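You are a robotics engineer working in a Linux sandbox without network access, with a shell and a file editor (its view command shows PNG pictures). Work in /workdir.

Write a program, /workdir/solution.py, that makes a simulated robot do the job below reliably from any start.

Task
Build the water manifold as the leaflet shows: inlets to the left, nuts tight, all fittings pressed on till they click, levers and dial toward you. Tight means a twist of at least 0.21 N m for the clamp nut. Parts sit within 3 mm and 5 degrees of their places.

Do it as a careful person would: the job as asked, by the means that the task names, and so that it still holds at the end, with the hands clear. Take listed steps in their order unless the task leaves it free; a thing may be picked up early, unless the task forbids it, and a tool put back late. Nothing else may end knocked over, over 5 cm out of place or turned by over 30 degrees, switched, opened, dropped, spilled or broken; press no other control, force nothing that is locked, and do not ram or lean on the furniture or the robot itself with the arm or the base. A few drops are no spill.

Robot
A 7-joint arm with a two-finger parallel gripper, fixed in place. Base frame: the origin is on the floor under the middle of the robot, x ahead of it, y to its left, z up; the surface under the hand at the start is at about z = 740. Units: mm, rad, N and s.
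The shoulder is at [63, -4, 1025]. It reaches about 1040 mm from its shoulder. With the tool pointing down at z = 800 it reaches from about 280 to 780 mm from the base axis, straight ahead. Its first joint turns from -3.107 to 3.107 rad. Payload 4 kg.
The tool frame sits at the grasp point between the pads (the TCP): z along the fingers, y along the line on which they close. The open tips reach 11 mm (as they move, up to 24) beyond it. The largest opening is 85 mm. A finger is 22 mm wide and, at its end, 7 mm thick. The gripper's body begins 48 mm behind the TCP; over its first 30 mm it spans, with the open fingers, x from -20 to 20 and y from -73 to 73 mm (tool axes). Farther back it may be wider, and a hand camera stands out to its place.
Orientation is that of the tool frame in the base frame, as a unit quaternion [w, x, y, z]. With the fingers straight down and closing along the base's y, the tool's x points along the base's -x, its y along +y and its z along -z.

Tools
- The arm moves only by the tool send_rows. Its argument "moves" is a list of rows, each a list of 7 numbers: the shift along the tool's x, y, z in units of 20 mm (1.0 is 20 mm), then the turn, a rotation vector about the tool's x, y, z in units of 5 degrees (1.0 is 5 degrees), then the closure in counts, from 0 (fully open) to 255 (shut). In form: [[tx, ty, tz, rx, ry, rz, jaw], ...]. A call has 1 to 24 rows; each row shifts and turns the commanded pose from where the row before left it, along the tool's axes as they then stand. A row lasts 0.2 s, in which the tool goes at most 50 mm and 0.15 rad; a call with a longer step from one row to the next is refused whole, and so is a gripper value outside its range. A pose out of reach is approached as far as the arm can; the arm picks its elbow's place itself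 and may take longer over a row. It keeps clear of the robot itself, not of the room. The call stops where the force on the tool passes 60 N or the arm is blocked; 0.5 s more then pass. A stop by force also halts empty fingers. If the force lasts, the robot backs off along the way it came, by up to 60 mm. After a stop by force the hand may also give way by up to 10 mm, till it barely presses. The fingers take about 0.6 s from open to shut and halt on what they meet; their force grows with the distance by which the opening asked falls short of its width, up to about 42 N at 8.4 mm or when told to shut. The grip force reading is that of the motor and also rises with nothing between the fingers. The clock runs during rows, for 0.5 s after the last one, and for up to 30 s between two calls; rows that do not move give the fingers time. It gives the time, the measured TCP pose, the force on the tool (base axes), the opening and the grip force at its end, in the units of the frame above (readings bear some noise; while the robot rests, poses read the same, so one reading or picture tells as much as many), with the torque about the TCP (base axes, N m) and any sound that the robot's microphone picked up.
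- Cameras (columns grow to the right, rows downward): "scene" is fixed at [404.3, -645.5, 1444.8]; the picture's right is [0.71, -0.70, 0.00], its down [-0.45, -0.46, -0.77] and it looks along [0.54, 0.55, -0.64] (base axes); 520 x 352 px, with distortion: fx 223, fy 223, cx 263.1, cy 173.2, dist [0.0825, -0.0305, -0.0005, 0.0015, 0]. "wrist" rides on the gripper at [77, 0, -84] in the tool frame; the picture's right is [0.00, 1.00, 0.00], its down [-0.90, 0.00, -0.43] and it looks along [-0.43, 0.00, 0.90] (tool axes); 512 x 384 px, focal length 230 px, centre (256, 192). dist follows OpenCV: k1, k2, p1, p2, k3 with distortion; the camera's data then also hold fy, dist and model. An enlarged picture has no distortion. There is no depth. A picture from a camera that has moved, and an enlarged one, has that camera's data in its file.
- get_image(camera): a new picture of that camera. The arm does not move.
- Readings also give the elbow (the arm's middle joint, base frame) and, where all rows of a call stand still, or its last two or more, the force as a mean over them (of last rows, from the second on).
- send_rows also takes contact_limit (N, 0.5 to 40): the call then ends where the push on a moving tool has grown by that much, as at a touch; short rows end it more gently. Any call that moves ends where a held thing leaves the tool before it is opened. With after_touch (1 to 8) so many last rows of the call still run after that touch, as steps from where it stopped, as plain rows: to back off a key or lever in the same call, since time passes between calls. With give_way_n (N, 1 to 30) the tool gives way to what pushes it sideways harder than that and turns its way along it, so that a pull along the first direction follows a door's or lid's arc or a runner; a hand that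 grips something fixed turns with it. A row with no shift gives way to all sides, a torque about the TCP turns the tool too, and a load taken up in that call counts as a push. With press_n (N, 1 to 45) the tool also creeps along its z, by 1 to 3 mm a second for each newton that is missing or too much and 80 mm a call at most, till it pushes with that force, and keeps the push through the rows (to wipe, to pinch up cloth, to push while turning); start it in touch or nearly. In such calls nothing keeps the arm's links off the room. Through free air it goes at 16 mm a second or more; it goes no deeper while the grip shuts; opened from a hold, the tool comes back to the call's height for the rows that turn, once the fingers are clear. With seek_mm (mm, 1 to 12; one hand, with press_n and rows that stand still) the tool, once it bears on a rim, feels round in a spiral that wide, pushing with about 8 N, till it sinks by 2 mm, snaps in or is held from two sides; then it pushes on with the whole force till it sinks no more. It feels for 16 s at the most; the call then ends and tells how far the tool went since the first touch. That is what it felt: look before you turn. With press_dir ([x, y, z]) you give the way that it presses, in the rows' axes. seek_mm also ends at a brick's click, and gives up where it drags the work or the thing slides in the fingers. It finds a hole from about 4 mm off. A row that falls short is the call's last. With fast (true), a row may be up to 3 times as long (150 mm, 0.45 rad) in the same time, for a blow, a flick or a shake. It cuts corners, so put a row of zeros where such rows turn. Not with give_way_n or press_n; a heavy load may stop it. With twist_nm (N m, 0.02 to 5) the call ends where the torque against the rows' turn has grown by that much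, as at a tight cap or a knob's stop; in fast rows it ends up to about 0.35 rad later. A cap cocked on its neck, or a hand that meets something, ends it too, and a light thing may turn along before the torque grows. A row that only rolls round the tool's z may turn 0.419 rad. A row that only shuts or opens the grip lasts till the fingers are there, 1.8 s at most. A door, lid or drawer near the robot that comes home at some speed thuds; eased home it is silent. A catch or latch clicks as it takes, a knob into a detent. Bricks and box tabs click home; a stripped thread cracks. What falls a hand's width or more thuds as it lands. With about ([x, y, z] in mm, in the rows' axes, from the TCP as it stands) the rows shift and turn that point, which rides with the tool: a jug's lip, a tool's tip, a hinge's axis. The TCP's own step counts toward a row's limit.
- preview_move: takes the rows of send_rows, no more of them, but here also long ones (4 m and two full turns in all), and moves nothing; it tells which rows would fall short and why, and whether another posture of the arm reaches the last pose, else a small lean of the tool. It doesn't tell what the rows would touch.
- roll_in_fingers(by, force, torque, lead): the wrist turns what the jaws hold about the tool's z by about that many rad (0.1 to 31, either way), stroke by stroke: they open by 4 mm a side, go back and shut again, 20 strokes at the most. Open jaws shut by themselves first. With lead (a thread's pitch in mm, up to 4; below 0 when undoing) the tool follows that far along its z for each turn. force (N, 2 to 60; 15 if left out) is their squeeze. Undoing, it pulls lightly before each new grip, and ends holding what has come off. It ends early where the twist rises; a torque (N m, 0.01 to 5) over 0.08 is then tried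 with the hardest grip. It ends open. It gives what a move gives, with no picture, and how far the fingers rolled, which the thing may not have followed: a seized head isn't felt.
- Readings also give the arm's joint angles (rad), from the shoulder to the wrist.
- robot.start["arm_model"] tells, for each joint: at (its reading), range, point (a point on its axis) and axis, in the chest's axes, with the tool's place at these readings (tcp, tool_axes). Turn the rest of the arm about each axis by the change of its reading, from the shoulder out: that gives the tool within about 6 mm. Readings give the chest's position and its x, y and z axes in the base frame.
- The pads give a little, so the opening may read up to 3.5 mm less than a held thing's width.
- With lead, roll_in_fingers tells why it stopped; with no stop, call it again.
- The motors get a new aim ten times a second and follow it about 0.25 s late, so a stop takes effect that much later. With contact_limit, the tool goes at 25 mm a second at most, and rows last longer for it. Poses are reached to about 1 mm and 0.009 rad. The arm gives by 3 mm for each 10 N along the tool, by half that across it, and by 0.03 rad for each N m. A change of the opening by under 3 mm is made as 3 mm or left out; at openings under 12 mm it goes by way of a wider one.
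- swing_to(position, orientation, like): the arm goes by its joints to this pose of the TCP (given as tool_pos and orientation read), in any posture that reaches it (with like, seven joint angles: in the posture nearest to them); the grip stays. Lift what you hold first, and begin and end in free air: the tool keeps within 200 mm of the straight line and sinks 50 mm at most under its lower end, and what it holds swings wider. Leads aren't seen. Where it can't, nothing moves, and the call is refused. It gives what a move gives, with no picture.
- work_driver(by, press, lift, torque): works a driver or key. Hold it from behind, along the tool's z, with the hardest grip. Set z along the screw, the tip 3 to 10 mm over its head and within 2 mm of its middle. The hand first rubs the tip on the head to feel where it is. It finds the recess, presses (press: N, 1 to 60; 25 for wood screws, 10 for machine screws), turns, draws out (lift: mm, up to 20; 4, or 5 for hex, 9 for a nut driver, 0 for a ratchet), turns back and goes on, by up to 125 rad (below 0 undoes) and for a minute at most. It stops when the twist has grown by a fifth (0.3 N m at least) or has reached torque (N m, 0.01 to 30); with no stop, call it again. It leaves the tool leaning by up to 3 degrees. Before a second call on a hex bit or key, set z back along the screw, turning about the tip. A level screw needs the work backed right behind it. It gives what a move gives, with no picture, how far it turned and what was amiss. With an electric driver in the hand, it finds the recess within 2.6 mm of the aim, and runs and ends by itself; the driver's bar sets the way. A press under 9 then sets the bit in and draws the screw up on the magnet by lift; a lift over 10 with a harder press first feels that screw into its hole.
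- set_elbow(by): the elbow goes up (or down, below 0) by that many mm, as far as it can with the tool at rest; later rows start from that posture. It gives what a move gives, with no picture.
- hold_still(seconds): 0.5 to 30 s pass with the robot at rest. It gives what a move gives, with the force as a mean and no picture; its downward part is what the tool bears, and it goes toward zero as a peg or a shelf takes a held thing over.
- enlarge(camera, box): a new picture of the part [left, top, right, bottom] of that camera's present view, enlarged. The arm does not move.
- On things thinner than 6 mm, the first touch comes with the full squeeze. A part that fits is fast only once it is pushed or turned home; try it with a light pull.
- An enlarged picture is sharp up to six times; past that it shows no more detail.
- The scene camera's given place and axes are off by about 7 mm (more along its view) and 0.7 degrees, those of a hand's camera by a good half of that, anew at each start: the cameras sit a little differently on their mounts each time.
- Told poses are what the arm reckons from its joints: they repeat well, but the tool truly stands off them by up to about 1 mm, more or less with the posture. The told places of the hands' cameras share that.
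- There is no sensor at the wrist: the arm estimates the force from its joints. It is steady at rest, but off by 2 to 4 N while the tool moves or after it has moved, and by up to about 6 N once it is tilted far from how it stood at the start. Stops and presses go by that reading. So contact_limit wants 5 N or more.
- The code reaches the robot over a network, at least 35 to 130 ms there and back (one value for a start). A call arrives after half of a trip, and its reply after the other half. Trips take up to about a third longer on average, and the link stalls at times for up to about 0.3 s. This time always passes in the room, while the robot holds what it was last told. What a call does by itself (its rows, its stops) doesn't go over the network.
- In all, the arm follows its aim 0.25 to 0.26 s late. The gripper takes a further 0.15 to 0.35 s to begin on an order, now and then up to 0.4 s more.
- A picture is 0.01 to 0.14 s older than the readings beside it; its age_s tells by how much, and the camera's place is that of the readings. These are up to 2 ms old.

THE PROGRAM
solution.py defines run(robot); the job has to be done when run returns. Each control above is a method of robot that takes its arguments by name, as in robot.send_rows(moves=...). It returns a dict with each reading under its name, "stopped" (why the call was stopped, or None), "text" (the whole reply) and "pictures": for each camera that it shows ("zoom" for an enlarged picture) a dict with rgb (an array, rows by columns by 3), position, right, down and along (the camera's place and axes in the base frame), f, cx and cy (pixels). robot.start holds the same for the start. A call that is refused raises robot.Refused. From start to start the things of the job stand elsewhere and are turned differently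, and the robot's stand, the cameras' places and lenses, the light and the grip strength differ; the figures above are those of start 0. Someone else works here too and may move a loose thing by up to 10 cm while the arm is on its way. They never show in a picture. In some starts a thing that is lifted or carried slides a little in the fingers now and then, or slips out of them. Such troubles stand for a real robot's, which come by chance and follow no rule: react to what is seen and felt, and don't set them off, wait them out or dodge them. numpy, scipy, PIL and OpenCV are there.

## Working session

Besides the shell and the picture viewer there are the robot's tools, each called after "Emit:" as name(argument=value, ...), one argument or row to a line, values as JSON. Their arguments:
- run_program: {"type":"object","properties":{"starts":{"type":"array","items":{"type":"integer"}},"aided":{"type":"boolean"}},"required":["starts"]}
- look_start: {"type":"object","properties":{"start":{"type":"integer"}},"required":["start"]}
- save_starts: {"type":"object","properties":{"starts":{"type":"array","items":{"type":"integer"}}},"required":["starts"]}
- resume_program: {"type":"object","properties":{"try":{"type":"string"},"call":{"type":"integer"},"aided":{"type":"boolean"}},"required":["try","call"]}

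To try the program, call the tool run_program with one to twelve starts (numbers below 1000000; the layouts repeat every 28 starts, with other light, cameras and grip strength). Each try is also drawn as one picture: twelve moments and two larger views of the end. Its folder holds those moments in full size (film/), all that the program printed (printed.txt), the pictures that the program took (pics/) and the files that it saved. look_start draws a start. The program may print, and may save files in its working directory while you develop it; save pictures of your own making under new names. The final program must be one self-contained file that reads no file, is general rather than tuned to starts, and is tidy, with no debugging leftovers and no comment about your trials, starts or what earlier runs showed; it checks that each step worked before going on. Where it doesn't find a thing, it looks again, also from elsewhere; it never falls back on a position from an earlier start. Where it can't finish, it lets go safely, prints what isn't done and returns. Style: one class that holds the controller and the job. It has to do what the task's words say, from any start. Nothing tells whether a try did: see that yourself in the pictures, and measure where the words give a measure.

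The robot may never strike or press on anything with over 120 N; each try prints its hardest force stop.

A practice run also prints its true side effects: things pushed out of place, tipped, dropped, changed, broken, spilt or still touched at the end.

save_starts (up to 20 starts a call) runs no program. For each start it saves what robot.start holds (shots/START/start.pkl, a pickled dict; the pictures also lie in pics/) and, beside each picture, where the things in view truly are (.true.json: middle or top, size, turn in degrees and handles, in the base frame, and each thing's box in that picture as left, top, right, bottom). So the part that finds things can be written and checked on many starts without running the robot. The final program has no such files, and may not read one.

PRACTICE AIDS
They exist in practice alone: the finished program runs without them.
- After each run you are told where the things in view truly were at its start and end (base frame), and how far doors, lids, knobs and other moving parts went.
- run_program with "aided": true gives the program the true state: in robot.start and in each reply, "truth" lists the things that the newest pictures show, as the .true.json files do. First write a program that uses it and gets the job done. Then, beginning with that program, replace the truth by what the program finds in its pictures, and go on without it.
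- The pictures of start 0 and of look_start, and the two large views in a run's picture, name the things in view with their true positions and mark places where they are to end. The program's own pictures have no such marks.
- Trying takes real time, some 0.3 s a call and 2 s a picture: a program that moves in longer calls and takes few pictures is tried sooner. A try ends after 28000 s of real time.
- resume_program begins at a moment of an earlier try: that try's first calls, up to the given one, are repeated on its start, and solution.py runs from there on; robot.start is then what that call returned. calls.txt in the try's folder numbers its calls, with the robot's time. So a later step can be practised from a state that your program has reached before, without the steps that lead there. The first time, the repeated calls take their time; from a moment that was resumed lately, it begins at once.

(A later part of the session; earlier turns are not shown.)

```bash
cd /workdir && cat dev/parts.py dev/arm.py
```

```text
# ---------------------------------------------------------------- the things of the job

PITCH = 44.0            # between the spigots of a bar
SPIGOT_TOP = 45.0       # over the underside of a bar
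SOCKET_DEPTH = 16.0     # of a fitting that has clicked home
BOARD_TOP = 10.0        # this and the next four: over the table
SADDLE_FLOOR = 23.8
POST_TOP = 45.5
STRAP_SEAT = 49.8
STUD_TOP = 75.0
UPRIGHT = np.eye(4)


def board_solids():
    solids = [block("wood", (-75, 75), (-180, 180), (0, BOARD_TOP))]
    for side in (1, -1):
        at, wide = shift(0, 150 * side), (-10, 10)
        upright = at @ turn(X, 90)
        middle = [(-26, 23.3), (26, 23.3), (26, 42), (24, POST_TOP), (-24, POST_TOP), (-26, 42)]
        solids += [block("black", (-70, 70), wide, (BOARD_TOP, 23.3), at), prism("black", middle, *wide, at=upright),
                   rod("steel", 4, POST_TOP, STUD_TOP, at=at)]
        for end in (1, -1):
            post = np.array([(54, 23.3), (70, 23.3), (70, POST_TOP), (56, POST_TOP), (54, 42)]) * (end, 1)
            solids += [prism("black", post, *wide, at=upright),
                       rod("steel", 2.8, POST_TOP, 58.5, at=at @ shift(62 * end), sides=16),
                       rod("steel", 3.6, BOARD_TOP, 10.8, at=shift(66 * end, 171 * side), sides=16)]
    return solids


def spigot_at(index):
    """The top of a bar's spigot, counted from the inlet."""
    return shift(0, (2.5 - index) * PITCH, SPIGOT_TOP)


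def bar_solids(colour):
    inlet = shift(0, 0, 13) @ turn(X, -90)
    solids = [block(colour, (-12.5, 12.5), (-168, 168), (0, 25.6)), rod("brass", 11.4, 168, 176, at=inlet, sides=6),
              rod("brass", 8.7, 176, 194, at=inlet)]
    solids += [block(colour, (-16, 16), (133.3 * end, 138.5 * end), (0.5, 25.5)) for end in (1, -1)]
    for at in map(spigot_at, range(6)):
        solids += [rod("red" if colour == "red" else "copper", 7.3, -19.4, -1, at=at), rod("copper", 7.3, -1, 0, 0.87, at),
                   rod("black", 5.5, 0, 0.1, at=at)]
    return solids


def valve_solids(colour):
    return [rod(colour, 12.5, 0, 15.8), rod("brass", 12.5, 15.8, 18.8), rod(colour, 12.5, 18.8, 35.7),
            rod(colour, 12.5, 35.7, 38, 0.83), rod(colour, 5, 38, 41), rod("brass", 6.4, 41, 53),
            rod("brass", 6.4, 53, 58, 0.85), rod("brass", 4.2, 11, 18.8, at=shift(0, 0, 29) @ turn(Y, -90)),
            block(colour, (-24.6, -18.8), (-4.3, 4.3), (17.7, 40.1))]


def gauge_solids():
    dial = shift(0, 0, 47) @ turn(Y, -90)
    return [rod("black", 12.4, 0, 21), rod("brass", 6, 21, 28, sides=6), rod("black", 20, -8.7, 8.7, at=dial),
            rod("white", 17, 8.7, 8.75, at=dial)]


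def strap_solids():
    holes = [rod("hole", radius, 10, 10.05, at=shift(x)) for x, radius in ((0, 4.7), (62, 3.6), (-62, 3.6))]
    return [block("steel", (-72, 72), (-11, 11), (0, 10))] + holes


def nut_solids():
    section = [turn(Z, 60 * k)[:2, :2] @ (14.3, side) for k in range(6) for side in (-6, 6)]
    return [prism("black", section, 0, 18)]


def cap_solids():
    return [rod("white", 12.5, 0, 23.7), rod("white", 12.5, 23.7, 26, 0.84), rod("hole", 7.5, -0.05, 0)]


def leaflet_solids():
    return [block("paper", (0, 3), (-210, 210), (0, 297), at=turn(Y, 24))]


def cloud_of(form, spacing):
    """Points that cover a shape: its edges, and its faces as seen from the six sides."""
    lengths = np.linalg.norm(form.ends[:, 1] - form.ends[:, 0], axis=1)
    points = [np.linspace(*ends, int(length / spacing) + 2) for ends, length in zip(form.ends, lengths)]
    low, high = form.corners.min(0), form.corners.max(0)
    for axis in range(3):
        lines = [np.arange(low[k], high[k], spacing) if k != axis else [form.middle[k]] for k in range(3)]
        sheet = np.stack(np.meshgrid(*lines), -1).reshape(-1, 3)
        for eye in form.middle + 1e4 * np.outer((1, -1), np.eye(3)[axis]):
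            hit, depth = cast(form, eye, sheet - eye)
            points.append(eye + (sheet - eye)[hit >= 0] * depth[hit >= 0, None])
    points = np.vstack(points)
    return points[np.unique(np.round(points / (0.7 * spacing)), axis=0, return_index=True)[1]]


def pinch(centre, axis, width, depths, around=False, final=False, cost=0.0):
    """A place for the pads. They close along the axis, or anywhere around it. depths: how far the tips go past the
    centre, at least and at most. A final pinch is one by which the thing can be put in."""
    return Record(centre=centre, axis=axis, width=width, depths=depths, around=around, final=final, cost=cost)


def lying(height, middle, pitch, roll):
    """A fitting on its side, its top toward x."""
    return shift(0, 0, height) @ turn(Y, pitch) @ turn(Z, roll) @ shift(0, 0, -middle)


def kind_of(name, solids, keys, pinches=(), usual=(UPRIGHT,), upset=(), period=360, count=1, spacing=3.0, berth=0.0):
    """keys weigh the paints that give a thing away; usual and upset are the ways in which it rests as laid out and
    after a fall; berth is the extra room that the hand leaves it."""
    form = shape(solids)
    return Record(name=name, form=form, keys=keys, pinches=pinches, usual=usual, rests=[*usual, *upset], period=period,
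                  count=count, cloud=cloud_of(form, spacing), berth=berth, long=form.radius > 60)


def bar_kind(colour):
    pinches = [pinch((0, y, 13), X, 25.5, (-3, depth), final=True, cost=abs(y) / 8 + (4 - depth) / 6)
               for y in (0, 25, -25) for depth in (4, -1)]
    return kind_of(f"{colour} bar", bar_solids(colour), {colour: 0.55, "brass": 0.15}, pinches)


def valve_kind(colour, count):
    pinches = [pinch((0, 0, 50), Z, 13, (10.5, 10.5), around=True, final=True),
               pinch((0, 0, 50), Z, 13, (2, 3), around=True, cost=0.5),
               pinch((0, 0, 4), Z, 25, (2, 5), around=True, cost=0.5), pinch((0, 0, 29), Z, 58, (2, 9), cost=1.5),
               pinch((0, 0, 29), Z, 58, (-2, -1), cost=3)]
    usual = [lying(12.5, 29, 90, roll) for roll in (108.5, -108.5)]
    return kind_of(f"{colour} valve", valve_solids(colour), {colour: 0.5, "brass": 0.2}, pinches, usual, [UPRIGHT],
                   count=count)


KINDS = {kind.name: kind for kind in (
    kind_of("board", board_solids(), dict(wood=0.55, black=0.2), period=180, spacing=4.0),
    bar_kind("red"),
    bar_kind("blue"),
    kind_of("leaflet", leaflet_solids(), {}, spacing=12.0, berth=12.0),
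    valve_kind("red", 4),
    valve_kind("blue", 5),
    kind_of("gauge", gauge_solids(), dict(black=0.55, brass=0.1), usual=[lying(11.3, 33.5, 94.4, 180)],
            upset=[lying(11.3, 33.5, 94.4, 0), UPRIGHT], pinches=[
        pinch((0, 0, 40), X, 17.4, (17.5, 17.5), final=True), pinch((0, 0, 47), X, 40, (-2, 6), around=True),
        pinch((0, 0, 10), Z, 24.8, (2, 5), around=True, cost=2), pinch((0, 0, 33.5), Z, 67, (-2, 8), cost=2)]),
    kind_of("nut", nut_solids(), dict(black=0.55), period=60, count=2, upset=[lying(15.5, 9, 90, 0)], pinches=[
        pinch((0, 0, 9), Z, 31, (-3, 3), around=True, final=True), pinch((0, 0, 12), Z, 31, (0, 1), around=True, cost=1)]),
    kind_of("cap", cap_solids(), dict(white=0.4), period=10, count=2,
            upset=[lying(12.5, 13, 90, 0), lying(13, 13, 180, 0)], pinches=[
        pinch((0, 0, 13), Z, 25, (1, 5), around=True, final=True)]),
    kind_of("strap", strap_solids(), dict(hole=0.35), period=180, count=2, pinches=[
        pinch((x, 0, 5), Y, 22, (-7, 3.5), final=True, cost=abs(x) / 10) for x in (0, 20, -20)]),
)}


def step_of(name, base, seat, entry):
    """One part of the build: its seat on the thing that takes it, and how far above the seat the two first meet."""
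    return Record(kind=KINDS[name], base=base, seat=seat, entry=entry)


def fittings(name, bar, spigots):
    return [step_of(name, bar, spigot_at(index) @ shift(0, 0, -SOCKET_DEPTH), SOCKET_DEPTH) for index in spigots]


# The leaflet's steps. On the board x points away from the robot and y to its left.
STEPS = [step_of("red bar", "board", shift(40, 0, SADDLE_FLOOR), POST_TOP - SADDLE_FLOOR),
         step_of("blue bar", "board", shift(-40, 0, SADDLE_FLOOR), POST_TOP - SADDLE_FLOOR),
         *(step_of("strap", "board", shift(0, y, STRAP_SEAT), STUD_TOP - STRAP_SEAT) for y in (150, -150)),
         *(step_of("nut", "board", shift(0, y, STRAP_SEAT + 10), STUD_TOP - STRAP_SEAT - 10) for y in (150, -150)),
         *fittings("red valve", "red bar", (0, 1, 3, 4)),
         *fittings("cap", "red bar", (2, 5)),
         *fittings("blue valve", "blue bar", (0, 1, 2, 4, 5)),
         *fittings("gauge", "blue bar", (3,))]


@lru_cache(maxsize=None)
def hand_form(inner, opening):
    """The room that the hand takes as it comes along its z, with what the pads sweep from the opening down to inner."""
    tip, half, rear = fingertip(opening), opening / 2, -200
    swing = heading((half - 4.9, tip + 32.3)) - heading((37.6, 43.3))
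    out, up = (30.6, -83.4) + turn(Z, swing)[:2, :2] @ (31.5, -3.8)
    link = [(half + 2, tip - 6), (half + 7, tip - 6), (half + 30, tip - 46), (half + 32.5, tip - 51), (out + 5, up + 5),
            (out + 7, up), (out + 7, rear), (half + 2, rear)]
    link = np.array(link)[ConvexHull(link).vertices]
    solids = [rod("black", 47, -330, -92, sides=8), block("black", (-62, -20), (-21, 21), (rear, -85)),
              block("black", (20, 104), (-16, 16), (rear, -77)), block("black", (40, 80), (-46, 46), (rear, -138)),
              block("black", (-20, 20), (-half - 20, half + 20), (-92, -48))]
    for side in (1, -1):
        solids += [block("black", (-11, 11), (side * inner / 2, side * (half + 7.3)), (tip - 38, fingertip(inner))),
                   prism("black", link * (side, 1), -13, 13, at=turn(Z, 90) @ turn(X, 90)),
                   block("black", (-20, 20), (side * (half + 2), side * (half + 16)), (-48, tip - 38))]
    return shape(solids)


def upright(pose):
    return pose[2, 2] > 0.95


def holds_of(kind, pose, lowest, final):
    """The ways in which the hand could take a thing from above, with the fingertips no lower than a height."""
    for grip in kind.pinches:
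        if final and not (grip.final and upright(pose)):
            continue
        centre, axis = apply(pose, grip.centre), pose[:3, :3] @ grip.axis
        if grip.around and abs(axis[2]) > 0.9:
            yaws = [(heading(pose[:3, 1]) + 90 + a, 0.5 * abs(np.sin(np.radians(a)))) for a in range(0, 360, 15)]
        elif grip.around or abs(axis[2]) < 0.2:
            yaws = [(heading(axis) + a + (0 if grip.around else 90), 0.0) for a in (0, 180)]
        else:
            continue
        for lean in (0,) if final else (0, 15, -15, 25, -25, 35, -35, 45, 55):
            room = (centre[2] - lowest - 11 * abs(np.sin(np.radians(lean)))) / np.cos(np.radians(lean))
            if room >= grip.depths[0]:
                onward = shift(0, 0, min(room, grip.depths[1]) - fingertip(grip.width))
                for yaw, askew in yaws:
                    hand = hand_at(centre, yaw, lean) @ onward
                    for spare, cost in ((15, 0.0), (7, 1.0)):
                        yield Record(hand=hand, width=grip.width, opening=min(round(grip.width + spare), 85),
                                     centre=grip.centre, cost=grip.cost + askew + cost)


# ---------------------------------------------------------------- the arm

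def pose_of(position, orientation):
    pose = shift(*position)
    pose[:3, :3] = Rotation.from_quat(np.roll(orientation, -1)).as_matrix()
    return pose


def hand_at(point, yaw, lean=0.0):
    """The tool pointing down, camera toward yaw, its fingers leaning toward the camera's side."""
    return shift(*point) @ turn(Z, yaw) @ turn(X, 180) @ turn(Y, lean)


def fingertip(opening):
    """How far the fingertips stand beyond the TCP."""
    return np.sqrt(57.5 ** 2 - (opening / 2 - 5.5) ** 2) - 33


def arm_of(start):
    model = start["arm_model"]
    chest = shift(*start["chest position"])
    chest[:3, :3] = np.array(start["chest axes"]).T
    arm = Record(at=np.array(model["at"]), points=apply(chest, model["point"]),
                 axes=unit(np.array(model["axis"]) @ chest[:3, :3].T),
                 tool=pose_of(start["tool_pos"], start["orientation"]))
    arm.upper, arm.fore = (np.linalg.norm(arm.points[i + 2] - arm.points[i]) for i in (1, 3))
    arm.wrist = apply(inverse(arm.tool), arm.points[5])
    return arm


def forward(arm, joints):
    """The tool's pose, and a point and the axis of each joint."""
    moved, points, axes = np.eye(4), [], []
    for point, axis, angle in zip(arm.points, arm.axes, np.degrees(joints - arm.at)):
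        points.append(apply(moved, point))
        axes.append(moved[:3, :3] @ axis)
        moved = moved @ turn(axis, angle)
        moved[:3, 3] = points[-1] - moved[:3, :3] @ point
    return moved @ arm.tool, np.array(points), np.array(axes)


def slack(joints):
    """How far a posture is from the nearest end of the joints' working ranges, in rad."""
    return min(np.min(joints - (-3.0, -2.2, -1, 0.15, -2.2, 0.05, -3.0)),
               np.min((3.0, 2.2, 1, 2.53, 2.2, 2.04, 3.0) - joints))


def joints_for(arm, pose):
    """The elbow-up posture for a pose of the tool, or None where it is out of reach."""
    wrist = apply(pose, arm.wrist)
    aim = wrist - (*arm.points[0, :2], arm.points[1, 2])
    if np.linalg.norm(aim) > arm.upper + arm.fore - 5:
        return None
    for _ in range(3):
        bend = np.arccos(np.clip((aim @ aim - arm.upper ** 2 - arm.fore ** 2) / (2 * arm.upper * arm.fore), -1, 1))
        pitch = np.arctan2(np.hypot(*aim[:2]), aim[2]) - np.arctan2(arm.fore * np.sin(bend),
                                                                   arm.upper + arm.fore * np.cos(bend))
        joints = np.array([np.arctan2(aim[1], aim[0]), pitch, 0, bend, 0, 0, 0])
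        straight, points, axes = forward(arm, joints)
        aim = aim + wrist - points[5]
    basis = np.array([np.cross(axes[5], axes[4]), axes[5], axes[4]])
    m = basis @ pose[:3, :3] @ straight[:3, :3].T @ basis.T
    joints[4:] = (np.arctan2(m[1, 2], m[0, 2]), np.arccos(np.clip(m[2, 2], -1, 1)),
                  np.arctan2(m[2, 1], -m[2, 0]) * np.sign(axes[4] @ axes[6]))
    return joints if slack(joints) > 0 else None
```

```bash
cd /workdir && cat dev/geo.py dev/find.py
```

```text
import heapq
from contextlib import suppress
from functools import lru_cache, partial
from itertools import islice, product
from types import SimpleNamespace as Record

import cv2
import numpy as np
from numpy.lib.stride_tricks import sliding_window_view
from scipy import ndimage
from scipy.spatial import ConvexHull, cKDTree
from scipy.spatial.transform import Rotation

# ---------------------------------------------------------------- poses (4 x 4, mm and degrees)

X, Y, Z = np.eye(3)


def shift(x=0.0, y=0.0, z=0.0):
    pose = np.eye(4)
    pose[:3, 3] = x, y, z
    return pose


def turn(axis, degrees):
    pose = np.eye(4)
    pose[:3, :3] = cv2.Rodrigues(np.radians(degrees) * np.asarray(axis, float))[0]
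    return pose


def twist(six):
    """A small pose from a shift and a rotation vector in degrees."""
    return shift(*six[:3]) @ turn(six[3:], 1.0)


def untwist(pose):
    return np.r_[pose[:3, 3], Rotation.from_matrix(pose[:3, :3]).as_rotvec(degrees=True)]


def inverse(pose):
    back = np.eye(4)
    back[:3, :3] = pose[:3, :3].T
    back[:3, 3] = -pose[:3, 3] @ pose[:3, :3]
    return back


def apply(pose, points):
    return np.asarray(points, float) @ pose[:3, :3].T + pose[:3, 3]


def unit(vectors):
    return vectors / np.maximum(np.linalg.norm(vectors, axis=-1, keepdims=True), 1e-9)


def between(first, last, spacing=25.0):
    """Poses on the straight way from one pose, which is left out, to another that is turned alike."""
    offset = last[:3, 3] - first[:3, 3]
    return [shift(*(part * offset)) @ last for part in np.linspace(-1, 0, int(np.linalg.norm(offset) / spacing + 1.95))[1:]]


def heading(vector):
    return np.degrees(np.arctan2(vector[1], vector[0]))


def wrap(degrees, period=360.0):
    return (degrees + period / 2) % period - period / 2


# ---------------------------------------------------------------- shapes made of convex solids

# Paint: (log brightness, red-green, blue-yellow) against the table.
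PAINTS = dict(none=(0, 0, 0), red=(-0.2, 0.5, -0.25), blue=(-0.2, -0.15, 0.4), brass=(-0.1, 0.13, -0.33),
              copper=(0, 0.3, -0.25), wood=(0.1, 0.07, -0.13), black=(-1.2, 0, 0), hole=(-1.2, 0, 0),
              white=(0.5, 0, 0), paper=(0.5, 0, 0), steel=(0, 0, 0))
PAINT = {name: index for index, name in enumerate(PAINTS)}
TONES = np.array(list(PAINTS.values()))


def prism(paint, section, low, high, taper=1.0, at=None):
    """A convex section drawn along z from low to high, its top scaled by taper."""
    section = np.asarray(section, float)
    ends = [np.c_[section * scale, np.full(len(section), z)] for scale, z in ((1.0, low), (taper, high))]
    corners = np.vstack(ends)
    return PAINT[paint], corners if at is None else apply(at, corners)


def rod(paint, radius, low, high, taper=1.0, at=None, sides=24):
    angles = np.arange(sides) * 2 * np.pi / sides
    return prism(paint, radius * np.c_[np.cos(angles), np.sin(angles)], low, high, taper, at)


def block(paint, xs, ys, zs, at=None):
    (x0, x1), (y0, y1) = sorted(xs), sorted(ys)
    return prism(paint, [(x0, y0), (x1, y0), (x1, y1), (x0, y1)], *zs, at=at)


def shape(solids):
    """Collects the faces and edges of solids for drawing, ray casting and distances."""
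    planes, first, ends, faces, owner = [], [], [], [], []
    for index, (_, corners) in enumerate(solids):
        n, base = len(corners) // 2, len(planes)
        low, high = corners[:n], corners[n:]
        up = np.cross(low[1] - low[0], low[2] - low[1])
        normals = unit(np.vstack([np.cross(np.roll(low, -1, 0) - low, high - low), up, up]))
        anchors = np.vstack([low, low[0], high[0]])
        normals *= np.sign(np.sum(normals * (anchors - corners.mean(0)), 1))[:, None]
        first.append(base)
        planes.extend(np.c_[normals, -np.sum(normals * anchors, 1)])
        for i in range(n):
            j = (i + 1) % n
            ends += [(low[i], low[j]), (high[i], high[j]), (low[j], high[j])]
            faces += [(base + i, base + n), (base + i, base + n + 1), (base + i, base + j)]
            owner += [index] * 3
    planes, faces = np.array(planes), np.array(faces)
    sharp = np.sum(planes[faces[:, 0], :3] * planes[faces[:, 1], :3], 1) < 0.75
    corners = np.vstack([c for _, c in solids])
    middle = (corners.min(0) + corners.max(0)) / 2
    return Record(solids=solids, paints=np.array([p for p, _ in solids]), planes=planes, first=np.array(first),
                  ends=np.array(ends), faces=faces, owner=np.array(owner), sharp=sharp, corners=corners,
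                  middle=middle, radius=np.linalg.norm(corners - middle, axis=1).max())


def cast(form, eye, rays):
    """The solid that each ray meets first (-1: none), and how many ray lengths away."""
    slope = rays @ form.planes[:, :3].T
    slope[np.abs(slope) < 1e-9] = 1e-9
    cross = -(form.planes[:, :3] @ eye + form.planes[:, 3]) / slope
    enter = np.maximum.reduceat(np.where(slope < 0, cross, -np.inf), form.first, axis=1)
    leave = np.minimum.reduceat(np.where(slope > 0, cross, np.inf), form.first, axis=1)
    enter[(enter > leave) | (enter < 0)] = np.inf
    depth = enter.min(1)
    return np.where(np.isfinite(depth), enter.argmin(1), -1), depth


def distance(form, points):
    """A lower bound of each point's distance from a shape, below 0 inside it."""
    heights = points @ form.planes[:, :3].T + form.planes[:, 3]
    return np.maximum.reduceat(heights, form.first, axis=1).min(1)


# ---------------------------------------------------------------- pictures

def project(view, points):
    """Pixels of points that are given in the camera's frame."""
    return view.f * points[..., :2] / np.maximum(points[..., 2:], 1.0) + view.centre


def rays_of(view, pixels):
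    return np.concatenate([(pixels - view.centre) / view.f, np.ones(pixels.shape[:-1] + (1,))], -1)


def sample(image, pixels):
    pixels = pixels.astype(np.float32)
    return cv2.remap(image, pixels[..., 0], pixels[..., 1], cv2.INTER_LINEAR, borderMode=cv2.BORDER_REPLICATE)


def shown(view, points):
    """Which points of the camera's frame lie in the picture and beside the fingers."""
    pixels = np.clip(project(view, points), 0, view.size - 1).astype(int)
    return (points[..., 2] > 20) & (view.clear[pixels[..., 1], pixels[..., 0]] > 0)


def tones_of(rgb, grey):
    """Brightness and two colour differences, with the table's grey as zero."""
    r, g, b = np.moveaxis(cv2.GaussianBlur(rgb.astype(np.float32), (0, 0), 0.7) / grey.astype(np.float32), -1, 0)
    total = r + g + b + 0.3
    return np.dstack([np.log(total / 3.3), (r - g) / total, (b - (r + g) / 2) / total])


def outline(form, seen_at, view, hiders=(), most=450):
    """Points on a shape's visible edges, with their normals in the picture and the paints on both sides."""
    back = inverse(seen_at)
    eye = back[:3, 3]
    facing = (form.planes[:, :3] @ eye + form.planes[:, 3] > 0)[form.faces]
    edges = np.flatnonzero((facing[:, 0] != facing[:, 1]) | (facing.all(1) & form.sharp))
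    ends = project(view, apply(seen_at, form.ends[edges]))
    lengths = np.minimum(np.linalg.norm(ends[:, 1] - ends[:, 0], axis=1), 2000.0) + 1e-6
    marks = np.arange(0.5, lengths.sum(), max(2.0, lengths.sum() / (4 * most)))
    which = np.searchsorted(np.cumsum(lengths), marks)
    share = 1 - (np.cumsum(lengths)[which] - marks) / lengths[which]
    edge = edges[which]
    points = form.ends[edge, 0] + share[:, None] * (form.ends[edge, 1] - form.ends[edge, 0])
    local = apply(seen_at, points)
    pixels = project(view, local)
    normals = unit(ends[which, 1] - ends[which, 0])[:, ::-1] * (1, -1)
    keep = np.flatnonzero(shown(view, local))
    keep = keep[::len(keep) // (2 * most) + 1]
    for other, other_at in ((form, seen_at), *hiders):
        other_back = inverse(other_at)
        slack = 1 - 0.7 / local[keep, 2] if other is form else 1 - 3.0 / local[keep, 2]
        keep = keep[cast(other, other_back[:3, 3], local[keep] @ other_back[:3, :3].T)[1] > slack]
    sides = [cast(form, eye, rays_of(view, pixels[keep] + s * normals[keep]) @ back[:3, :3].T)[0] for s in (-1.2, 1.2)]
    paints = np.where(np.array(sides) < 0, PAINT["none"], form.paints[np.array(sides)]).T
    crease = facing[edge[keep]].all(1) & (sides[0] == sides[1]) & (sides[0] == form.owner[edge[keep]])
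    useful = (paints[:, 0] != paints[:, 1]) | (crease & ~TONES[paints[:, 0], 1:].any(1))
    keep = keep[useful]
    return Record(points=points[keep], pixels=pixels[keep], normals=normals[keep], paints=paints[useful],
                  scale=view.f / local[keep, 2], crease=crease[useful])


def find_edges(line, view, reach):
    """Looks across each outline point, up to reach mm, for the step that its two paints should make."""
    span = np.maximum(reach * line.scale, 2.5)
    steps = np.arange(-np.ceil(span.max()) - 2, np.ceil(span.max()) + 2.1, 0.5)
    across = line.pixels[:, None] + steps[:, None] * line.normals[:, None]
    along = line.normals[:, None, ::-1] * (1, -1)
    profile = sum(sample(view.tones, across + k * along) for k in (-1.2, 0, 1.2)) / 3
    slope, steps = profile[:, 4:] - profile[:, :-4], steps[2:-2]
    step = TONES[line.paints[:, 1]] - TONES[line.paints[:, 0]]
    coloured = np.linalg.norm(step[:, 1:], axis=1) > 0.1
    dark = (TONES[line.paints, 0] < -1).sum(1) == 1
    step[:, 0] *= np.where(coloured & ~dark, 0.0, 0.3)
    strength = np.einsum("nsc,nc->ns", slope * (0.3, 1, 1), unit(step))
    plain = ~coloured & ~dark
    strength[plain] = np.linalg.norm(slope[plain] * (0.4, 1, 1), axis=2)
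    rated = np.sqrt(np.maximum(strength, 0)) * np.exp(-0.35 * (steps / span[:, None]) ** 2)
    peak = (strength[:, 1:-1] >= strength[:, :-2]) & (strength[:, 1:-1] >= strength[:, 2:])
    rated = np.where(peak & (np.abs(steps[1:-1]) <= span[:, None]), rated[:, 1:-1], 0)
    rows, best = np.arange(len(rated)), rated.argmax(1) + 1
    before, top, after = (strength[rows, best + k] for k in (-1, 0, 1))
    offset = steps[best] + 0.25 * np.clip((after - before) / np.maximum(2 * top - before - after, 1e-6), -1, 1)
    weight = np.clip((top - 0.012) / 0.04, 0, 1) * (rated.max(1) > 0) * np.where(line.crease, 0.5, 1)
    return offset, weight


def align(sights, values, spread, reaches=(5, 3, 1.5, 1)):
    """Adjusts values till shapes' edges lie on the pictures' edges.

    Each sight is (shape, view, function from the values to the shape's pose in the camera, hiders).
    Gives the values and the share of the outline that was found.
    """
    values, prior, found = np.array(values, float), np.array(values, float), 0.0
    stiffness = np.diag(1.0 / np.asarray(spread, float) ** 2)
    for reach in reaches:
        slopes, misses, weights, scales, worth = [], [], [], [], []
        for form, view, placed, hiders in sights:
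            line = outline(form, placed(values), view, hiders)
            if len(line.points) < 5:
                continue
            offset, weight = find_edges(line, view, reach)
            moved = [project(view, apply(placed(values + 0.01 * d), line.points)) for d in np.eye(len(values))]
            slopes.append(np.sum((np.array(moved) - line.pixels) * line.normals, 2).T / 0.01)
            misses.append(offset)
            weights.append(weight)
            scales.append(line.scale)
            worth.append(np.where(line.crease, 0.3, 1))
        if not slopes:
            return values, 0.0
        slope, miss, weight, scale, worth = map(np.concatenate, (slopes, misses, weights, scales, worth))
        change = np.zeros(len(values))
        for width in np.geomspace(reach, 0.3 * reach, 6):
            trust = 0.1 * weight / (1 + ((miss - slope @ change) / np.maximum(width * scale, 0.7)) ** 2) ** 2
            change = np.linalg.solve(slope.T * trust @ slope + stiffness,
                                     slope.T @ (trust * miss) + stiffness @ (prior - values))
        values = values + change
        near = np.abs(miss - slope @ change) < np.maximum(0.7 * scale, 1.0)
        found = float(np.average(near & (weight > 0.1), weights=worth))
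    return values, found


# ---------------------------------------------------------------- finding things on the table

def likeness(chart, paint):
    """How much each cell of a chart looks like a paint, from 0 to 1."""
    light, colour, cell = chart.tones[..., 0], chart.tones[..., 1:], chart.cell
    strength = np.linalg.norm(colour, axis=2)
    grey = np.clip((0.09 - strength) / 0.04, 0, 1)
    if paint == "black":
        dark = np.clip((-0.4 - light) / 0.3, 0, 1) * np.clip((0.16 - strength) / 0.06, 0, 1)
        wide = cv2.morphologyEx((dark > 0.5).astype(np.uint8), cv2.MORPH_OPEN, np.ones((int(52 / cell),) * 2))
        return dark * (cv2.dilate(wide, np.ones((int(40 / cell),) * 2)) == 0)
    if paint == "hole":
        return np.clip((ndimage.grey_closing(light, int(13 / cell) | 1) - light - 0.15) / 0.3, 0, 1)
    if paint == "paper":
        busy = cv2.blur(np.linalg.norm(chart.edges, axis=2), (int(30 / cell),) * 2)
        white = cv2.blur(np.clip(light / 0.12, 0, 1) * grey, (int(30 / cell),) * 2)
        return np.clip((busy - 0.15) / 0.15, 0, 1) * np.clip(white / 0.3, 0, 1)
    if paint == "white":
        coarse = cv2.resize(light, None, fx=cell / 8, fy=cell / 8, interpolation=cv2.INTER_AREA)
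        around = cv2.resize(ndimage.median_filter(coarse, 9), light.shape[::-1])
        return np.clip((light - around - 0.02) / 0.1, 0, 1) * grey
    wanted = TONES[PAINT[paint], 1:]
    along = colour @ unit(wanted)
    vivid = np.clip(along / np.linalg.norm(wanted) / 0.25 - 0.8, 0, 1)
    return vivid * np.clip((along / (strength + 1e-6) - 0.84) / 0.08, 0, 1)


def grain(tones):
    """Two maps that hold the direction of edges as a doubled angle; faint edges count less."""
    weighed = tones * np.float32((0.5, 1, 1))
    dx, dy = (cv2.Sobel(weighed, cv2.CV_32F, *order, ksize=1, scale=0.5) for order in ((1, 0), (0, 1)))
    xx, yy, xy = (cv2.transform(term, np.ones((1, 3))) for term in (dx * dx, dy * dy, dx * dy))
    total = xx + yy + 0.015 ** 2
    return cv2.merge([(xx - yy) / total, 2 * xy / total])


def chart_of(views, middle, half, cell=2.0):
    """Lays pictures flat on a level rectangle round a point; each cell comes from the one that shows it best."""
    xs, ys = (np.arange(middle[k] - half[k], middle[k] + half[k], cell) for k in (0, 1))
    points = np.stack(np.meshgrid(xs, ys, [middle[2]]), -1)[:, :, 0]
    cells = points.shape[:2]
    chart = Record(points=points, cell=cell, tones=np.zeros((*cells, 3), np.float32), paints={},
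                   edges=np.zeros((*cells, 2), np.float32), source=np.full(cells, -1),
                   eyes=[view.pose[:3, 3] for view in views])
    best = np.zeros(cells)
    for index, view in enumerate(views):
        local = apply(inverse(view.pose), points)
        worth = shown(view, local) * view.f * (view.pose[2, 3] - middle[2]) ** 2 / np.linalg.norm(local, axis=2) ** 3
        better = worth > best
        if better.any():
            blur = 0.4 * cell * np.median(view.f / local[better, 2])
            tones = sample(cv2.GaussianBlur(view.tones, (0, 0), blur), project(view, local))
            chart.tones[better], chart.edges[better] = tones[better], grain(tones)[better]
            best[better], chart.source[better] = worth[better], index
    chart.free = chart.source >= 0
    return chart


def flatten(corners, eye, corner, cell):
    """Where points fall on a chart as seen from an eye, in sixteenths of a cell."""
    flat = eye[:2] + (corners - eye)[:, :2] * (eye[2] - corner[2]) / np.maximum(eye[2] - corners[:, 2:], 20)
    return np.round((flat - corner[:2]) / cell * 16).astype(np.int32)


def cover(chart, solids, pose):
    """Strikes the cells that a known thing takes up off a chart."""
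    for index, eye in enumerate(chart.eyes):
        mask = np.zeros(chart.free.shape, np.uint8)
        for _, corners in solids:
            hull = cv2.convexHull(flatten(apply(pose, corners), eye, chart.points[0, 0], chart.cell))
            cv2.fillConvexPoly(mask, hull, 1, cv2.LINE_8, 4)
        chart.free &= (cv2.dilate(mask, np.ones((5, 5))) == 0) | (chart.source != index)


def sketch(form, pose, eye, corner, size, cell):
    """Paints a shape as a chart would show it from an eye. Gives the paints and their tones."""
    paints, shade = np.zeros((size, size), np.uint8), np.zeros((size, size), np.float32)
    solids = [(paint, apply(pose, corners)) for paint, corners in form.solids]
    solids.sort(key=lambda solid: (round(solid[1][:, 2].mean()), -np.linalg.norm(solid[1].mean(0) - eye)))
    for paint, corners in solids:
        marks = flatten(corners, eye, corner, cell)
        hull = cv2.convexHull(marks)
        cv2.fillConvexPoly(paints, hull, paint, cv2.LINE_8, 4)
        cv2.fillConvexPoly(shade, hull, -0.3, cv2.LINE_8, 4)
        axis = corners[len(corners) // 2:].mean(0) - corners[:len(corners) // 2].mean(0)
        if axis[2] > 0.95 * np.linalg.norm(axis):
            cv2.fillConvexPoly(shade, marks[len(marks) // 2:], 0.3, cv2.LINE_8, 4)
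    tones = TONES.astype(np.float32)[paints]
    tones[..., 0] += shade
    return paints, tones


def template_of(kind, paints, tones, cell):
    """Weights that rate a piece of a chart: the key paints inside and not round them, and edges along the outline."""
    layers, ring = [], np.ones((2 * int(np.ceil(5 / cell)) + 1,) * 2, np.uint8)
    for paint, weight in kind.keys.items():
        inside = (paints == PAINT[paint]).astype(np.uint8)
        around = cv2.dilate(inside, ring) - inside
        layers.append(weight * (inside / max(inside.sum(), 1) - 0.7 * around / max(around.sum(), 1)))
    edges = grain(cv2.GaussianBlur(tones, (0, 0), 0.5))
    edges *= (1 - sum(kind.keys.values())) / max(np.linalg.norm(edges, axis=2).sum(), 1)
    return np.dstack(layers + [edges]).astype(np.float32)


def search(chart, kind, rests, floor, allowed, most):
    """Allowed places of a chart where a thing seems to rest on a floor in one of some ways: (score, pose)."""
    for paint in kind.keys:
        if paint not in chart.paints:
            chart.paints[paint] = likeness(chart, paint).astype(np.float32)
    thin = max(1, round(kind.form.radius / 45 / chart.cell))
    features = np.dstack([chart.paints[paint] for paint in kind.keys] + [chart.edges]) * chart.free[..., None]
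    features = cv2.blur(features, (thin | 1,) * 2)[::thin, ::thin]
    cell, points, source = chart.cell * thin, chart.points[::thin, ::thin], chart.source[::thin, ::thin]
    rim = int((np.linalg.norm(kind.form.corners, axis=1).max() + 12) / cell)
    size, window = 2 * rim + 1, (rim // 2 | 1,) * 2
    pieces = sliding_window_view(np.pad(features, ((rim, rim), (rim, rim), (0, 0))), (size, size, features.shape[2]))

    def templates(poses, at, eye):
        corner = at - (rim * cell, rim * cell, 0)
        drawn = (sketch(kind.form, shift(*at[:2], floor) @ pose, eye, corner, size, cell) for pose in poses)
        return np.array([template_of(kind, paints, tones, cell) for paints, tones in drawn])

    def rate(cells, bank):
        flat, batches = bank.reshape(len(bank), -1).T, np.array_split(cells, len(cells) // 100 + 1)
        return np.vstack([pieces[batch[:, 0], batch[:, 1]].reshape(len(batch), len(flat)) @ flat for batch in batches])

    step, trials = min(12.0, np.degrees(2 * cell / kind.form.radius)), []
    for rest in rests:
        period = kind.period if abs(rest[2, 2]) > 0.9 else 360
        trials += [turn(Z, yaw) @ rest for yaw in np.linspace(0, period, int(np.ceil(period / step)), endpoint=False)]
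    bank = templates(trials, points[0, 0], points[0, 0] + 450 * Z)
    usual = cv2.blur((bank[-1, ..., 0] > 0).astype(np.float32), window)[rim, rim]
    hopeful = allowed[::thin, ::thin] & (source >= 0) & (cv2.blur(features[..., 0], window) > 0.3 * usual)
    cells = np.argwhere(hopeful)
    cells = cells[cells.sum(1) % 2 == 0]
    scores, found = rate(cells, bank), []
    rough = scores.max(1)
    while len(found) < most and np.any(rough > 0.2):
        peak = np.argmax(rough)
        rough[np.linalg.norm(cells - cells[peak], axis=1) < max(22, 0.3 * kind.form.radius) / cell] = 0
        likely, at = [trials[index] for index in np.argsort(-scores[peak])[:14]], tuple(cells[peak])
        near = np.clip(cells[peak] + np.argwhere(np.ones((11, 11))) - 5, 0, np.array(hopeful.shape) - 1)
        exact = rate(near, templates(likely, points[at], chart.eyes[source[at]]))
        where, which = np.unravel_index(np.argmax(exact), exact.shape)
        found.append((float(exact.max()), shift(*points[tuple(near[where])][:2], floor) @ likely[which]))
    return found


def search_leaflet(chart, floor, allowed):
    """Rough poses of the leaflet: the straight near edge of the largest patch of printed paper."""
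    paper = ((likeness(chart, "paper") > 0.5) & chart.free & allowed).astype(np.uint8)
    for operation, width in ((cv2.MORPH_OPEN, 10), (cv2.MORPH_CLOSE, 70), (cv2.MORPH_OPEN, 50)):
        disc = cv2.getStructuringElement(cv2.MORPH_ELLIPSE, (int(width / chart.cell) | 1,) * 2)
        paper = cv2.morphologyEx(paper, operation, disc)
    count, labels, sizes, _ = cv2.connectedComponentsWithStats(paper)
    found = []
    for label in 1 + np.argsort(-sizes[1:count, cv2.CC_STAT_AREA])[:2]:
        points, edges = chart.points[labels == label], []
        for yaw in heading(points.mean(0)) + np.arange(-60, 61):
            depth, along, _ = (points @ turn(Z, yaw)[:3, :3]).T
            for front in np.percentile(depth, (0.5, 2, 5)):
                step = np.sum(np.sign(depth - front) * (np.abs(depth - front) < 14))
                edges.append((step, yaw, front, np.percentile(along[depth < front + 45], (1, 99)).mean()))
        _, yaw, front, along = max(edges)
        score = 0.7 * min(1.0, max(edges)[0] * chart.cell ** 2 / (14 * 380))
        if score > 0.3:
            found += [(score, turn(Z, yaw) @ shift(front + 4, along + aside, floor)) for aside in range(-72, 73, 18)]
    return found
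```

```bash
cd /workdir && cat dev/devlog.py dev/why.py dev/t3.py dev/replay.py dev/build.sh dev/sum.sh dev/ed.py dev/mont.py; nproc
```

```text
import os,time,pickle,traceback,sys
cv2.setNumThreads(1)
def _fmt(x):
    if isinstance(x,(float,np.floating)): return '%.2f'%x
    if isinstance(x,np.ndarray): return '['+' '.join('%.1f'%v for v in x.ravel())+']'
    if isinstance(x,(list,tuple)): return '('+' '.join(_fmt(v) for v in x)+')'
    return str(x)
def LOG(*a):
    with open('log.txt','a') as f: f.write('#%d %ds p%d '%(DEV.n,DEV.t,DEV.pics)+' '.join(_fmt(x) for x in a)+'\n')
class DEV:
    n=0;t=0;pics=0;t0=time.time();fits=0;charts=0;troubles=0;stop_at=99;draw=True
    known=('t','tool_pos','orientation','force','ft_torque','opening','finger_force','joint angles','elbow','chest position','chest axes','mean force','fingers rolled','strokes')
    def call(s,control,args,reply):
        DEV.n+=1;DEV.t=reply.get('t',DEV.t)
        r={k:v for k,v in reply.items() if k!='pictures'}
        r['pictures']={k:{**p,'rgb':cv2.imencode('.png',p['rgb'])[1]} for k,p in (reply.get('pictures') or {}).items() if control in('get_image','enlarge')}
        if r['pictures']: DEV.pics+=1
        if DEV.n==1: pickle.dump(s.robot.start,open('rec.pkl','wb'))
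        with open('rec.pkl','ab') as f: pickle.dump((control,args,r),f)
        heard=[l for l in reply.get('text','').splitlines() if l.startswith('heard')]
        if heard or (reply.get('stopped') and 'contact_limit' not in args and control!='roll_in_fingers'): LOG('  >',control,reply['stopped'],heard,s.force)
    def fit(s,kind,pose,views,values,found):
        if not DEV.draw: return
        v=views[-1];line=outline(kind.form,inverse(v.pose)@pose,v,s.hiders(v,kind.form,pose,None) if 0 else ())
        im=v.rgb.copy()
        for p in line.pixels: cv2.circle(im,tuple(np.round(p*16).astype(int)),8,(0,255,0),-1,cv2.LINE_8,4)
        cv2.putText(im,'%s %.2f #%d'%(kind.name,found,DEV.n),(4,14),0,.5,(255,255,0))
        os.makedirs('fits',exist_ok=True);DEV.fits+=1
        cv2.imwrite('fits/%04d_%03d_%s_%02d.jpg'%(DEV.n,DEV.fits,kind.name.replace(' ',''),found*100),im[...,::-1])
    def chart(s,ch):
        t=ch.tones;im=np.clip(150*np.exp(t[...,:1])*(1+np.dstack([1.5*t[...,1]-t[...,2],-1.5*t[...,1]-t[...,2],2*t[...,2]])),0,255).astype('u1').copy()
        cv2.drawContours(im,cv2.findContours((~ch.free&(ch.source>=0)).astype('u1'),0,1)[0],-1,(0,255,0),1)
        DEV.charts+=1;cv2.imwrite('chart%d.jpg'%DEV.charts,im[...,::-1])
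    def plan(s,p):
        h=p.hold.hand;LOG('plan',p.thing.kind.name,p.thing.middle,'mount' if p.seat is not None else 'rake' if p.spot is None else ('to',p.spot[:3,3],'up' if upright(p.spot) else 'lying'),'yaw %d lean %d'%(heading(h[:3,1])+90,np.degrees(np.arccos(min(1,-h[2,2])))),'w',p.hold.opening,'q',s.joints[[2,4,5,6]])
    def trouble():
        DEV.troubles+=1;LOG('TROUBLE',repr(sys.exc_info()[1])[:200],[(f.name,f.lineno) for f in traceback.extract_tb(sys.exc_info()[2])][-4:])
    def step(s,i):
        LOG('== step',i,STEPS[i].kind.name,'cpu',time.process_time())
        pickle.dump({**{k:v for k,v in s.__dict__.items() if k not in('robot','plain')},'things':[Record(**{**t.__dict__,'seen':None}) for t in s.things]},open('state%d.pkl'%i,'wb'))
        if i>=DEV.stop_at: raise RuntimeError('dev stop')
    def end():
        LOG('end');print('troubles',DEV.troubles,'calls',DEV.n,'t',int(DEV.t),'cpu',int(time.process_time()),'wall',int(time.time()-DEV.t0))
import pickle,time,os,sys,collections
exec(open('/workdir/solution.py').read());os.chdir('/tmp');DEV.draw=False
def load(f):
    b=ManifoldBuilder.__new__(ManifoldBuilder);b.__dict__.update(pickle.load(open(f,'rb')))
    for t in b.things: t.kind=KINDS[t.kind.name]
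    b.used=[];b.blocked=[]
    if b.top is None: b.bound()
    return b
def why(b,hand,w,o,t):
    hover=hand@shift(0,0,-HOVER);f=hand_form(w,o);c=apply(hand,f.corners)
    for n,p in (('ik',hand),('ikhover',hover),('iklift',shift(0,0,25)@hand)):
        if joints_for(b.arm,p) is None: return n
    if c[f.corners[:,2]<-40,2].min()-b.table<12: return 'body'
    if np.max(c[:,:2]@b.room[:,:2].T+b.room[:,2])>115: return 'outside'
    for n,p,m in (('gap',hand,2),('gaphover',hover,12)):
        for x in b.things:
            if x is not t and b.gap(f,p,[y for y in b.things if y is not x])<m: return n+':'+x.kind.name
    return 'ok%.0f'%b.burden(hand,w,o,t)
def reasons(b,t,purpose):
    C=collections.Counter()
    for h in holds_of(t.kind,t.pose,b.table+1.5,purpose=='mount'):
        if purpose=='stand' and (-h.hand[:3,2]@t.pose[:3,2]<np.cos(np.radians(67)) or abs(h.hand[:3,1]@t.pose[:3,2])>.15): continue
        C['self' if distance(hand_form(h.width+3,h.opening),apply(inverse(h.hand),t.cloud)).min()<=.2 else why(b,h.hand,h.width,h.opening,t)]+=1
    return dict(C)
def cases(f):
    with open(f,'rb') as h:
        while True:
            try: tag,n,st,k=pickle.load(h)
            except EOFError: return
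            b=ManifoldBuilder.__new__(ManifoldBuilder);b.__dict__.update(st)
            for t in b.things: t.kind=KINDS[t.kind];b.place(t,t.pose)
            for v in k['views']: v.rgb=cv2.imdecode(v.rgb,1);v.clear=cv2.imdecode(v.clear,0);v.tones=tones_of(v.rgb,v.grey)
            yield tag,n,b,k
def recs(f):
    with open(f,'rb') as h:
        while True:
            try: yield pickle.load(h)
            except EOFError: return
import pickle,time,os,sys
exec(open('/workdir/dev/why.py').read())
def dry(f):
    b=ManifoldBuilder.__new__(ManifoldBuilder);b.__dict__.update(pickle.load(open(f,'rb')))
    for t in b.things: t.kind=KINDS[t.kind.name]
    B=b.named('board')[0]
    if B.pose[0,0]<0: b.place(B,B.pose@turn(Z,180))
    b.bound();b.used=[];b.blocked=[];b.joints=np.zeros(7);b.pose=turn(Z,15)@hand_at((570,0,1110),0,25);n=[0]
    def move(*p,**k): b.pose=p[-1];n[0]+=len(p)
    b.move=move;out=[];t0=time.process_time();worst=0
    for st in STEPS:
        o=''
        try:
            for it in range(5):
                t=time.process_time();p=b.plan(st);worst=max(worst,time.process_time()-t);b.opening=40
                b.travel(p.hold.hand@shift(0,0,-HOVER));th=p.thing;was=upright(th.pose)
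                if p.seat is None and p.spot is None: o+='R';b.place(th,p.end);continue
                b.held,b.hold,b.grasp,b.opening=th,p.hold,inverse(p.hold.hand)@th.pose,p.hold.width
                L=shift(0,0,25)@p.hold.hand;b.pose=b.raised(L,L[2,3]-b.table+70)
                goal=p.spot if p.seat is None else b.named(st.base)[0].pose@p.seat
                b.travel(shift(0,0,80)@goal@inverse(b.grasp));b.place(th,goal);b.held=None;b.pose=goal@inverse(b.grasp)@shift(0,0,-HOVER)
                if p.seat is not None: th.loose=False;o+='m';break
                o+='x' if th.kind is not st.kind else 's' if upright(goal) and not was else 'f'
        except (RuntimeError,InterruptedError) as e: o+='!'+repr(e)[:22];b.held=None
        out.append(o)
        if o[-1]!='m':
            pickle.dump({k:v for k,v in b.__dict__.items() if k!='move'},open('/tmp/fail_%s.pkl'%f.split('/')[-2],'wb'))
            for t in b.named(st.kind.name):
                if t.loose: print('  ',t.kind.name,t.middle.round(),round(heading(t.pose[:3,2 if not upright(t.pose) else 0])),[reasons(b,t,q) for q in ('mount','fetch')])
            break
    print(f.split('/')[-2],' '.join(out),'cpu %.0f worst %.1f rows %d'%(time.process_time()-t0,worst,n[0]))
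for f in sys.argv[1:]: dry(f)
# replay.py RUNDIR : re-runs the solution of that run on its recorded replies and dumps fit inputs to RUNDIR/cases.pkl
import pickle,sys,os,copy
run_dir=os.path.abspath(sys.argv[1]);src=sys.argv[2] if len(sys.argv)>2 else run_dir+'/solution.py'
exec(open(src).read());os.makedirs('/tmp/rp',exist_ok=True);os.chdir('/tmp/rp');os.system('rm -rf /tmp/rp/*');DEV.draw=False
h=open(run_dir+'/rec.pkl','rb')
class Fake:
    class Refused(Exception): pass
    start=pickle.load(h)
    def __getattr__(s,name):
        def f(**a):
            c,args,r=pickle.load(h);assert c==name,(c,name,DEV.n)
            for p in r['pictures'].values(): p['rgb']=cv2.imdecode(p['rgb'],1)
            return r
        return f
out=open(run_dir+'/cases.pkl','wb')
def snap(s,tag,**k):
    st={a:v for a,v in s.__dict__.items() if a not in('robot','plain')}
    def slim(v): return Record(**{**v.__dict__,'tones':None,'rgb':cv2.imencode('.png',v.rgb)[1],'clear':cv2.imencode('.png',v.clear)[1]})
    ths=[Record(kind=t.kind.name,pose=t.pose,loose=t.loose) for t in s.things];st['things']=ths
    st['held']=None if s.held is None else ths[[t is s.held for t in s.things].index(True)]
    k['views']=[slim(v) for v in k['views']];pickle.dump((tag,DEV.n,st,k),out)
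mg=ManifoldBuilder.measure_grasp
def m2(s,views): snap(s,'grasp',views=views,caller=sys._getframe(1).f_code.co_name);return mg(s,views)
ManifoldBuilder.measure_grasp=m2
try: run(Fake())
except (EOFError,AssertionError) as e: print('ended',repr(e))
#!/bin/bash
# build.sh [final | "python lines for the dev build"]
cd /workdir/dev
if [ "$1" = final ]; then cat head.py geo.py arm.py parts.py find.py main.py | grep -v '  #D$' > ../solution.py
else { echo "import os;os.environ['OPENBLAS_NUM_THREADS']='1'"; cat geo.py arm.py parts.py find.py main.py devlog.py; echo "$1"; } > ../solution.py; fi
python3 -m py_compile ../solution.py
#!/bin/bash
# sum.sh RUNNO : troubles of each start in short
for d in /workdir/runs/$1_start*; do echo "== ${d##*_} $(grep -c ' pick ' $d/log.txt) picks, $(grep -c wiggle $d/log.txt) wiggles, $(grep -c ' enter ' $d/log.txt) enters, last $(grep '== step' $d/log.txt | tail -1 | cut -d' ' -f6-8)"
grep 'TROUB\|DROP\|LOST\|NOPATH' $d/log.txt | grep -v 'TROUB.*(call ' | sed -E 's/ [0-9]+s p[0-9]+//; s/TROUBLE InterruptedError\(\) .*\((\w+ [0-9]+)\)\)/T \1/; s/\.[0-9]([] ])/\1/g' | cut -c1-90 | head -${2:-10} | tr '\n' ';'; echo; done
def sub(p,pairs):
    p='/workdir/dev/'+p;s=open(p).read()
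    for a,b in pairs:
        assert s.count(a)==1,(p,s.count(a),a[:70])
        s=s.replace(a,b)
    open(p,'w').write(s)
def cut(p,a,b,new):
    p='/workdir/dev/'+p;s=open(p).read();i=s.index(a);j=s.index(b,i);open(p,'w').write(s[:i]+new+s[j:])
import sys
from PIL import Image, ImageDraw
def mont(files,cols,out='/tmp/a.png',scale=1):
    ims=[Image.open(f).convert('RGB') for f in files]
    if scale!=1: ims=[m.resize((int(m.width*scale),int(m.height*scale)),Image.LANCZOS) for m in ims]
    w=max(m.width for m in ims);h=max(m.height for m in ims)
    W=Image.new('RGB',(w*cols,h*((len(ims)+cols-1)//cols)))
    for i,m in enumerate(ims):
        ImageDraw.Draw(m).text((3,3),files[i].split('/')[-1],fill=(255,255,0))
        W.paste(m,(w*(i%cols),h*(i//cols)))
    W.save(out)
if __name__=='__main__':
    mont(sys.argv[3:],int(sys.argv[1]),scale=float(sys.argv[2]))
2
```

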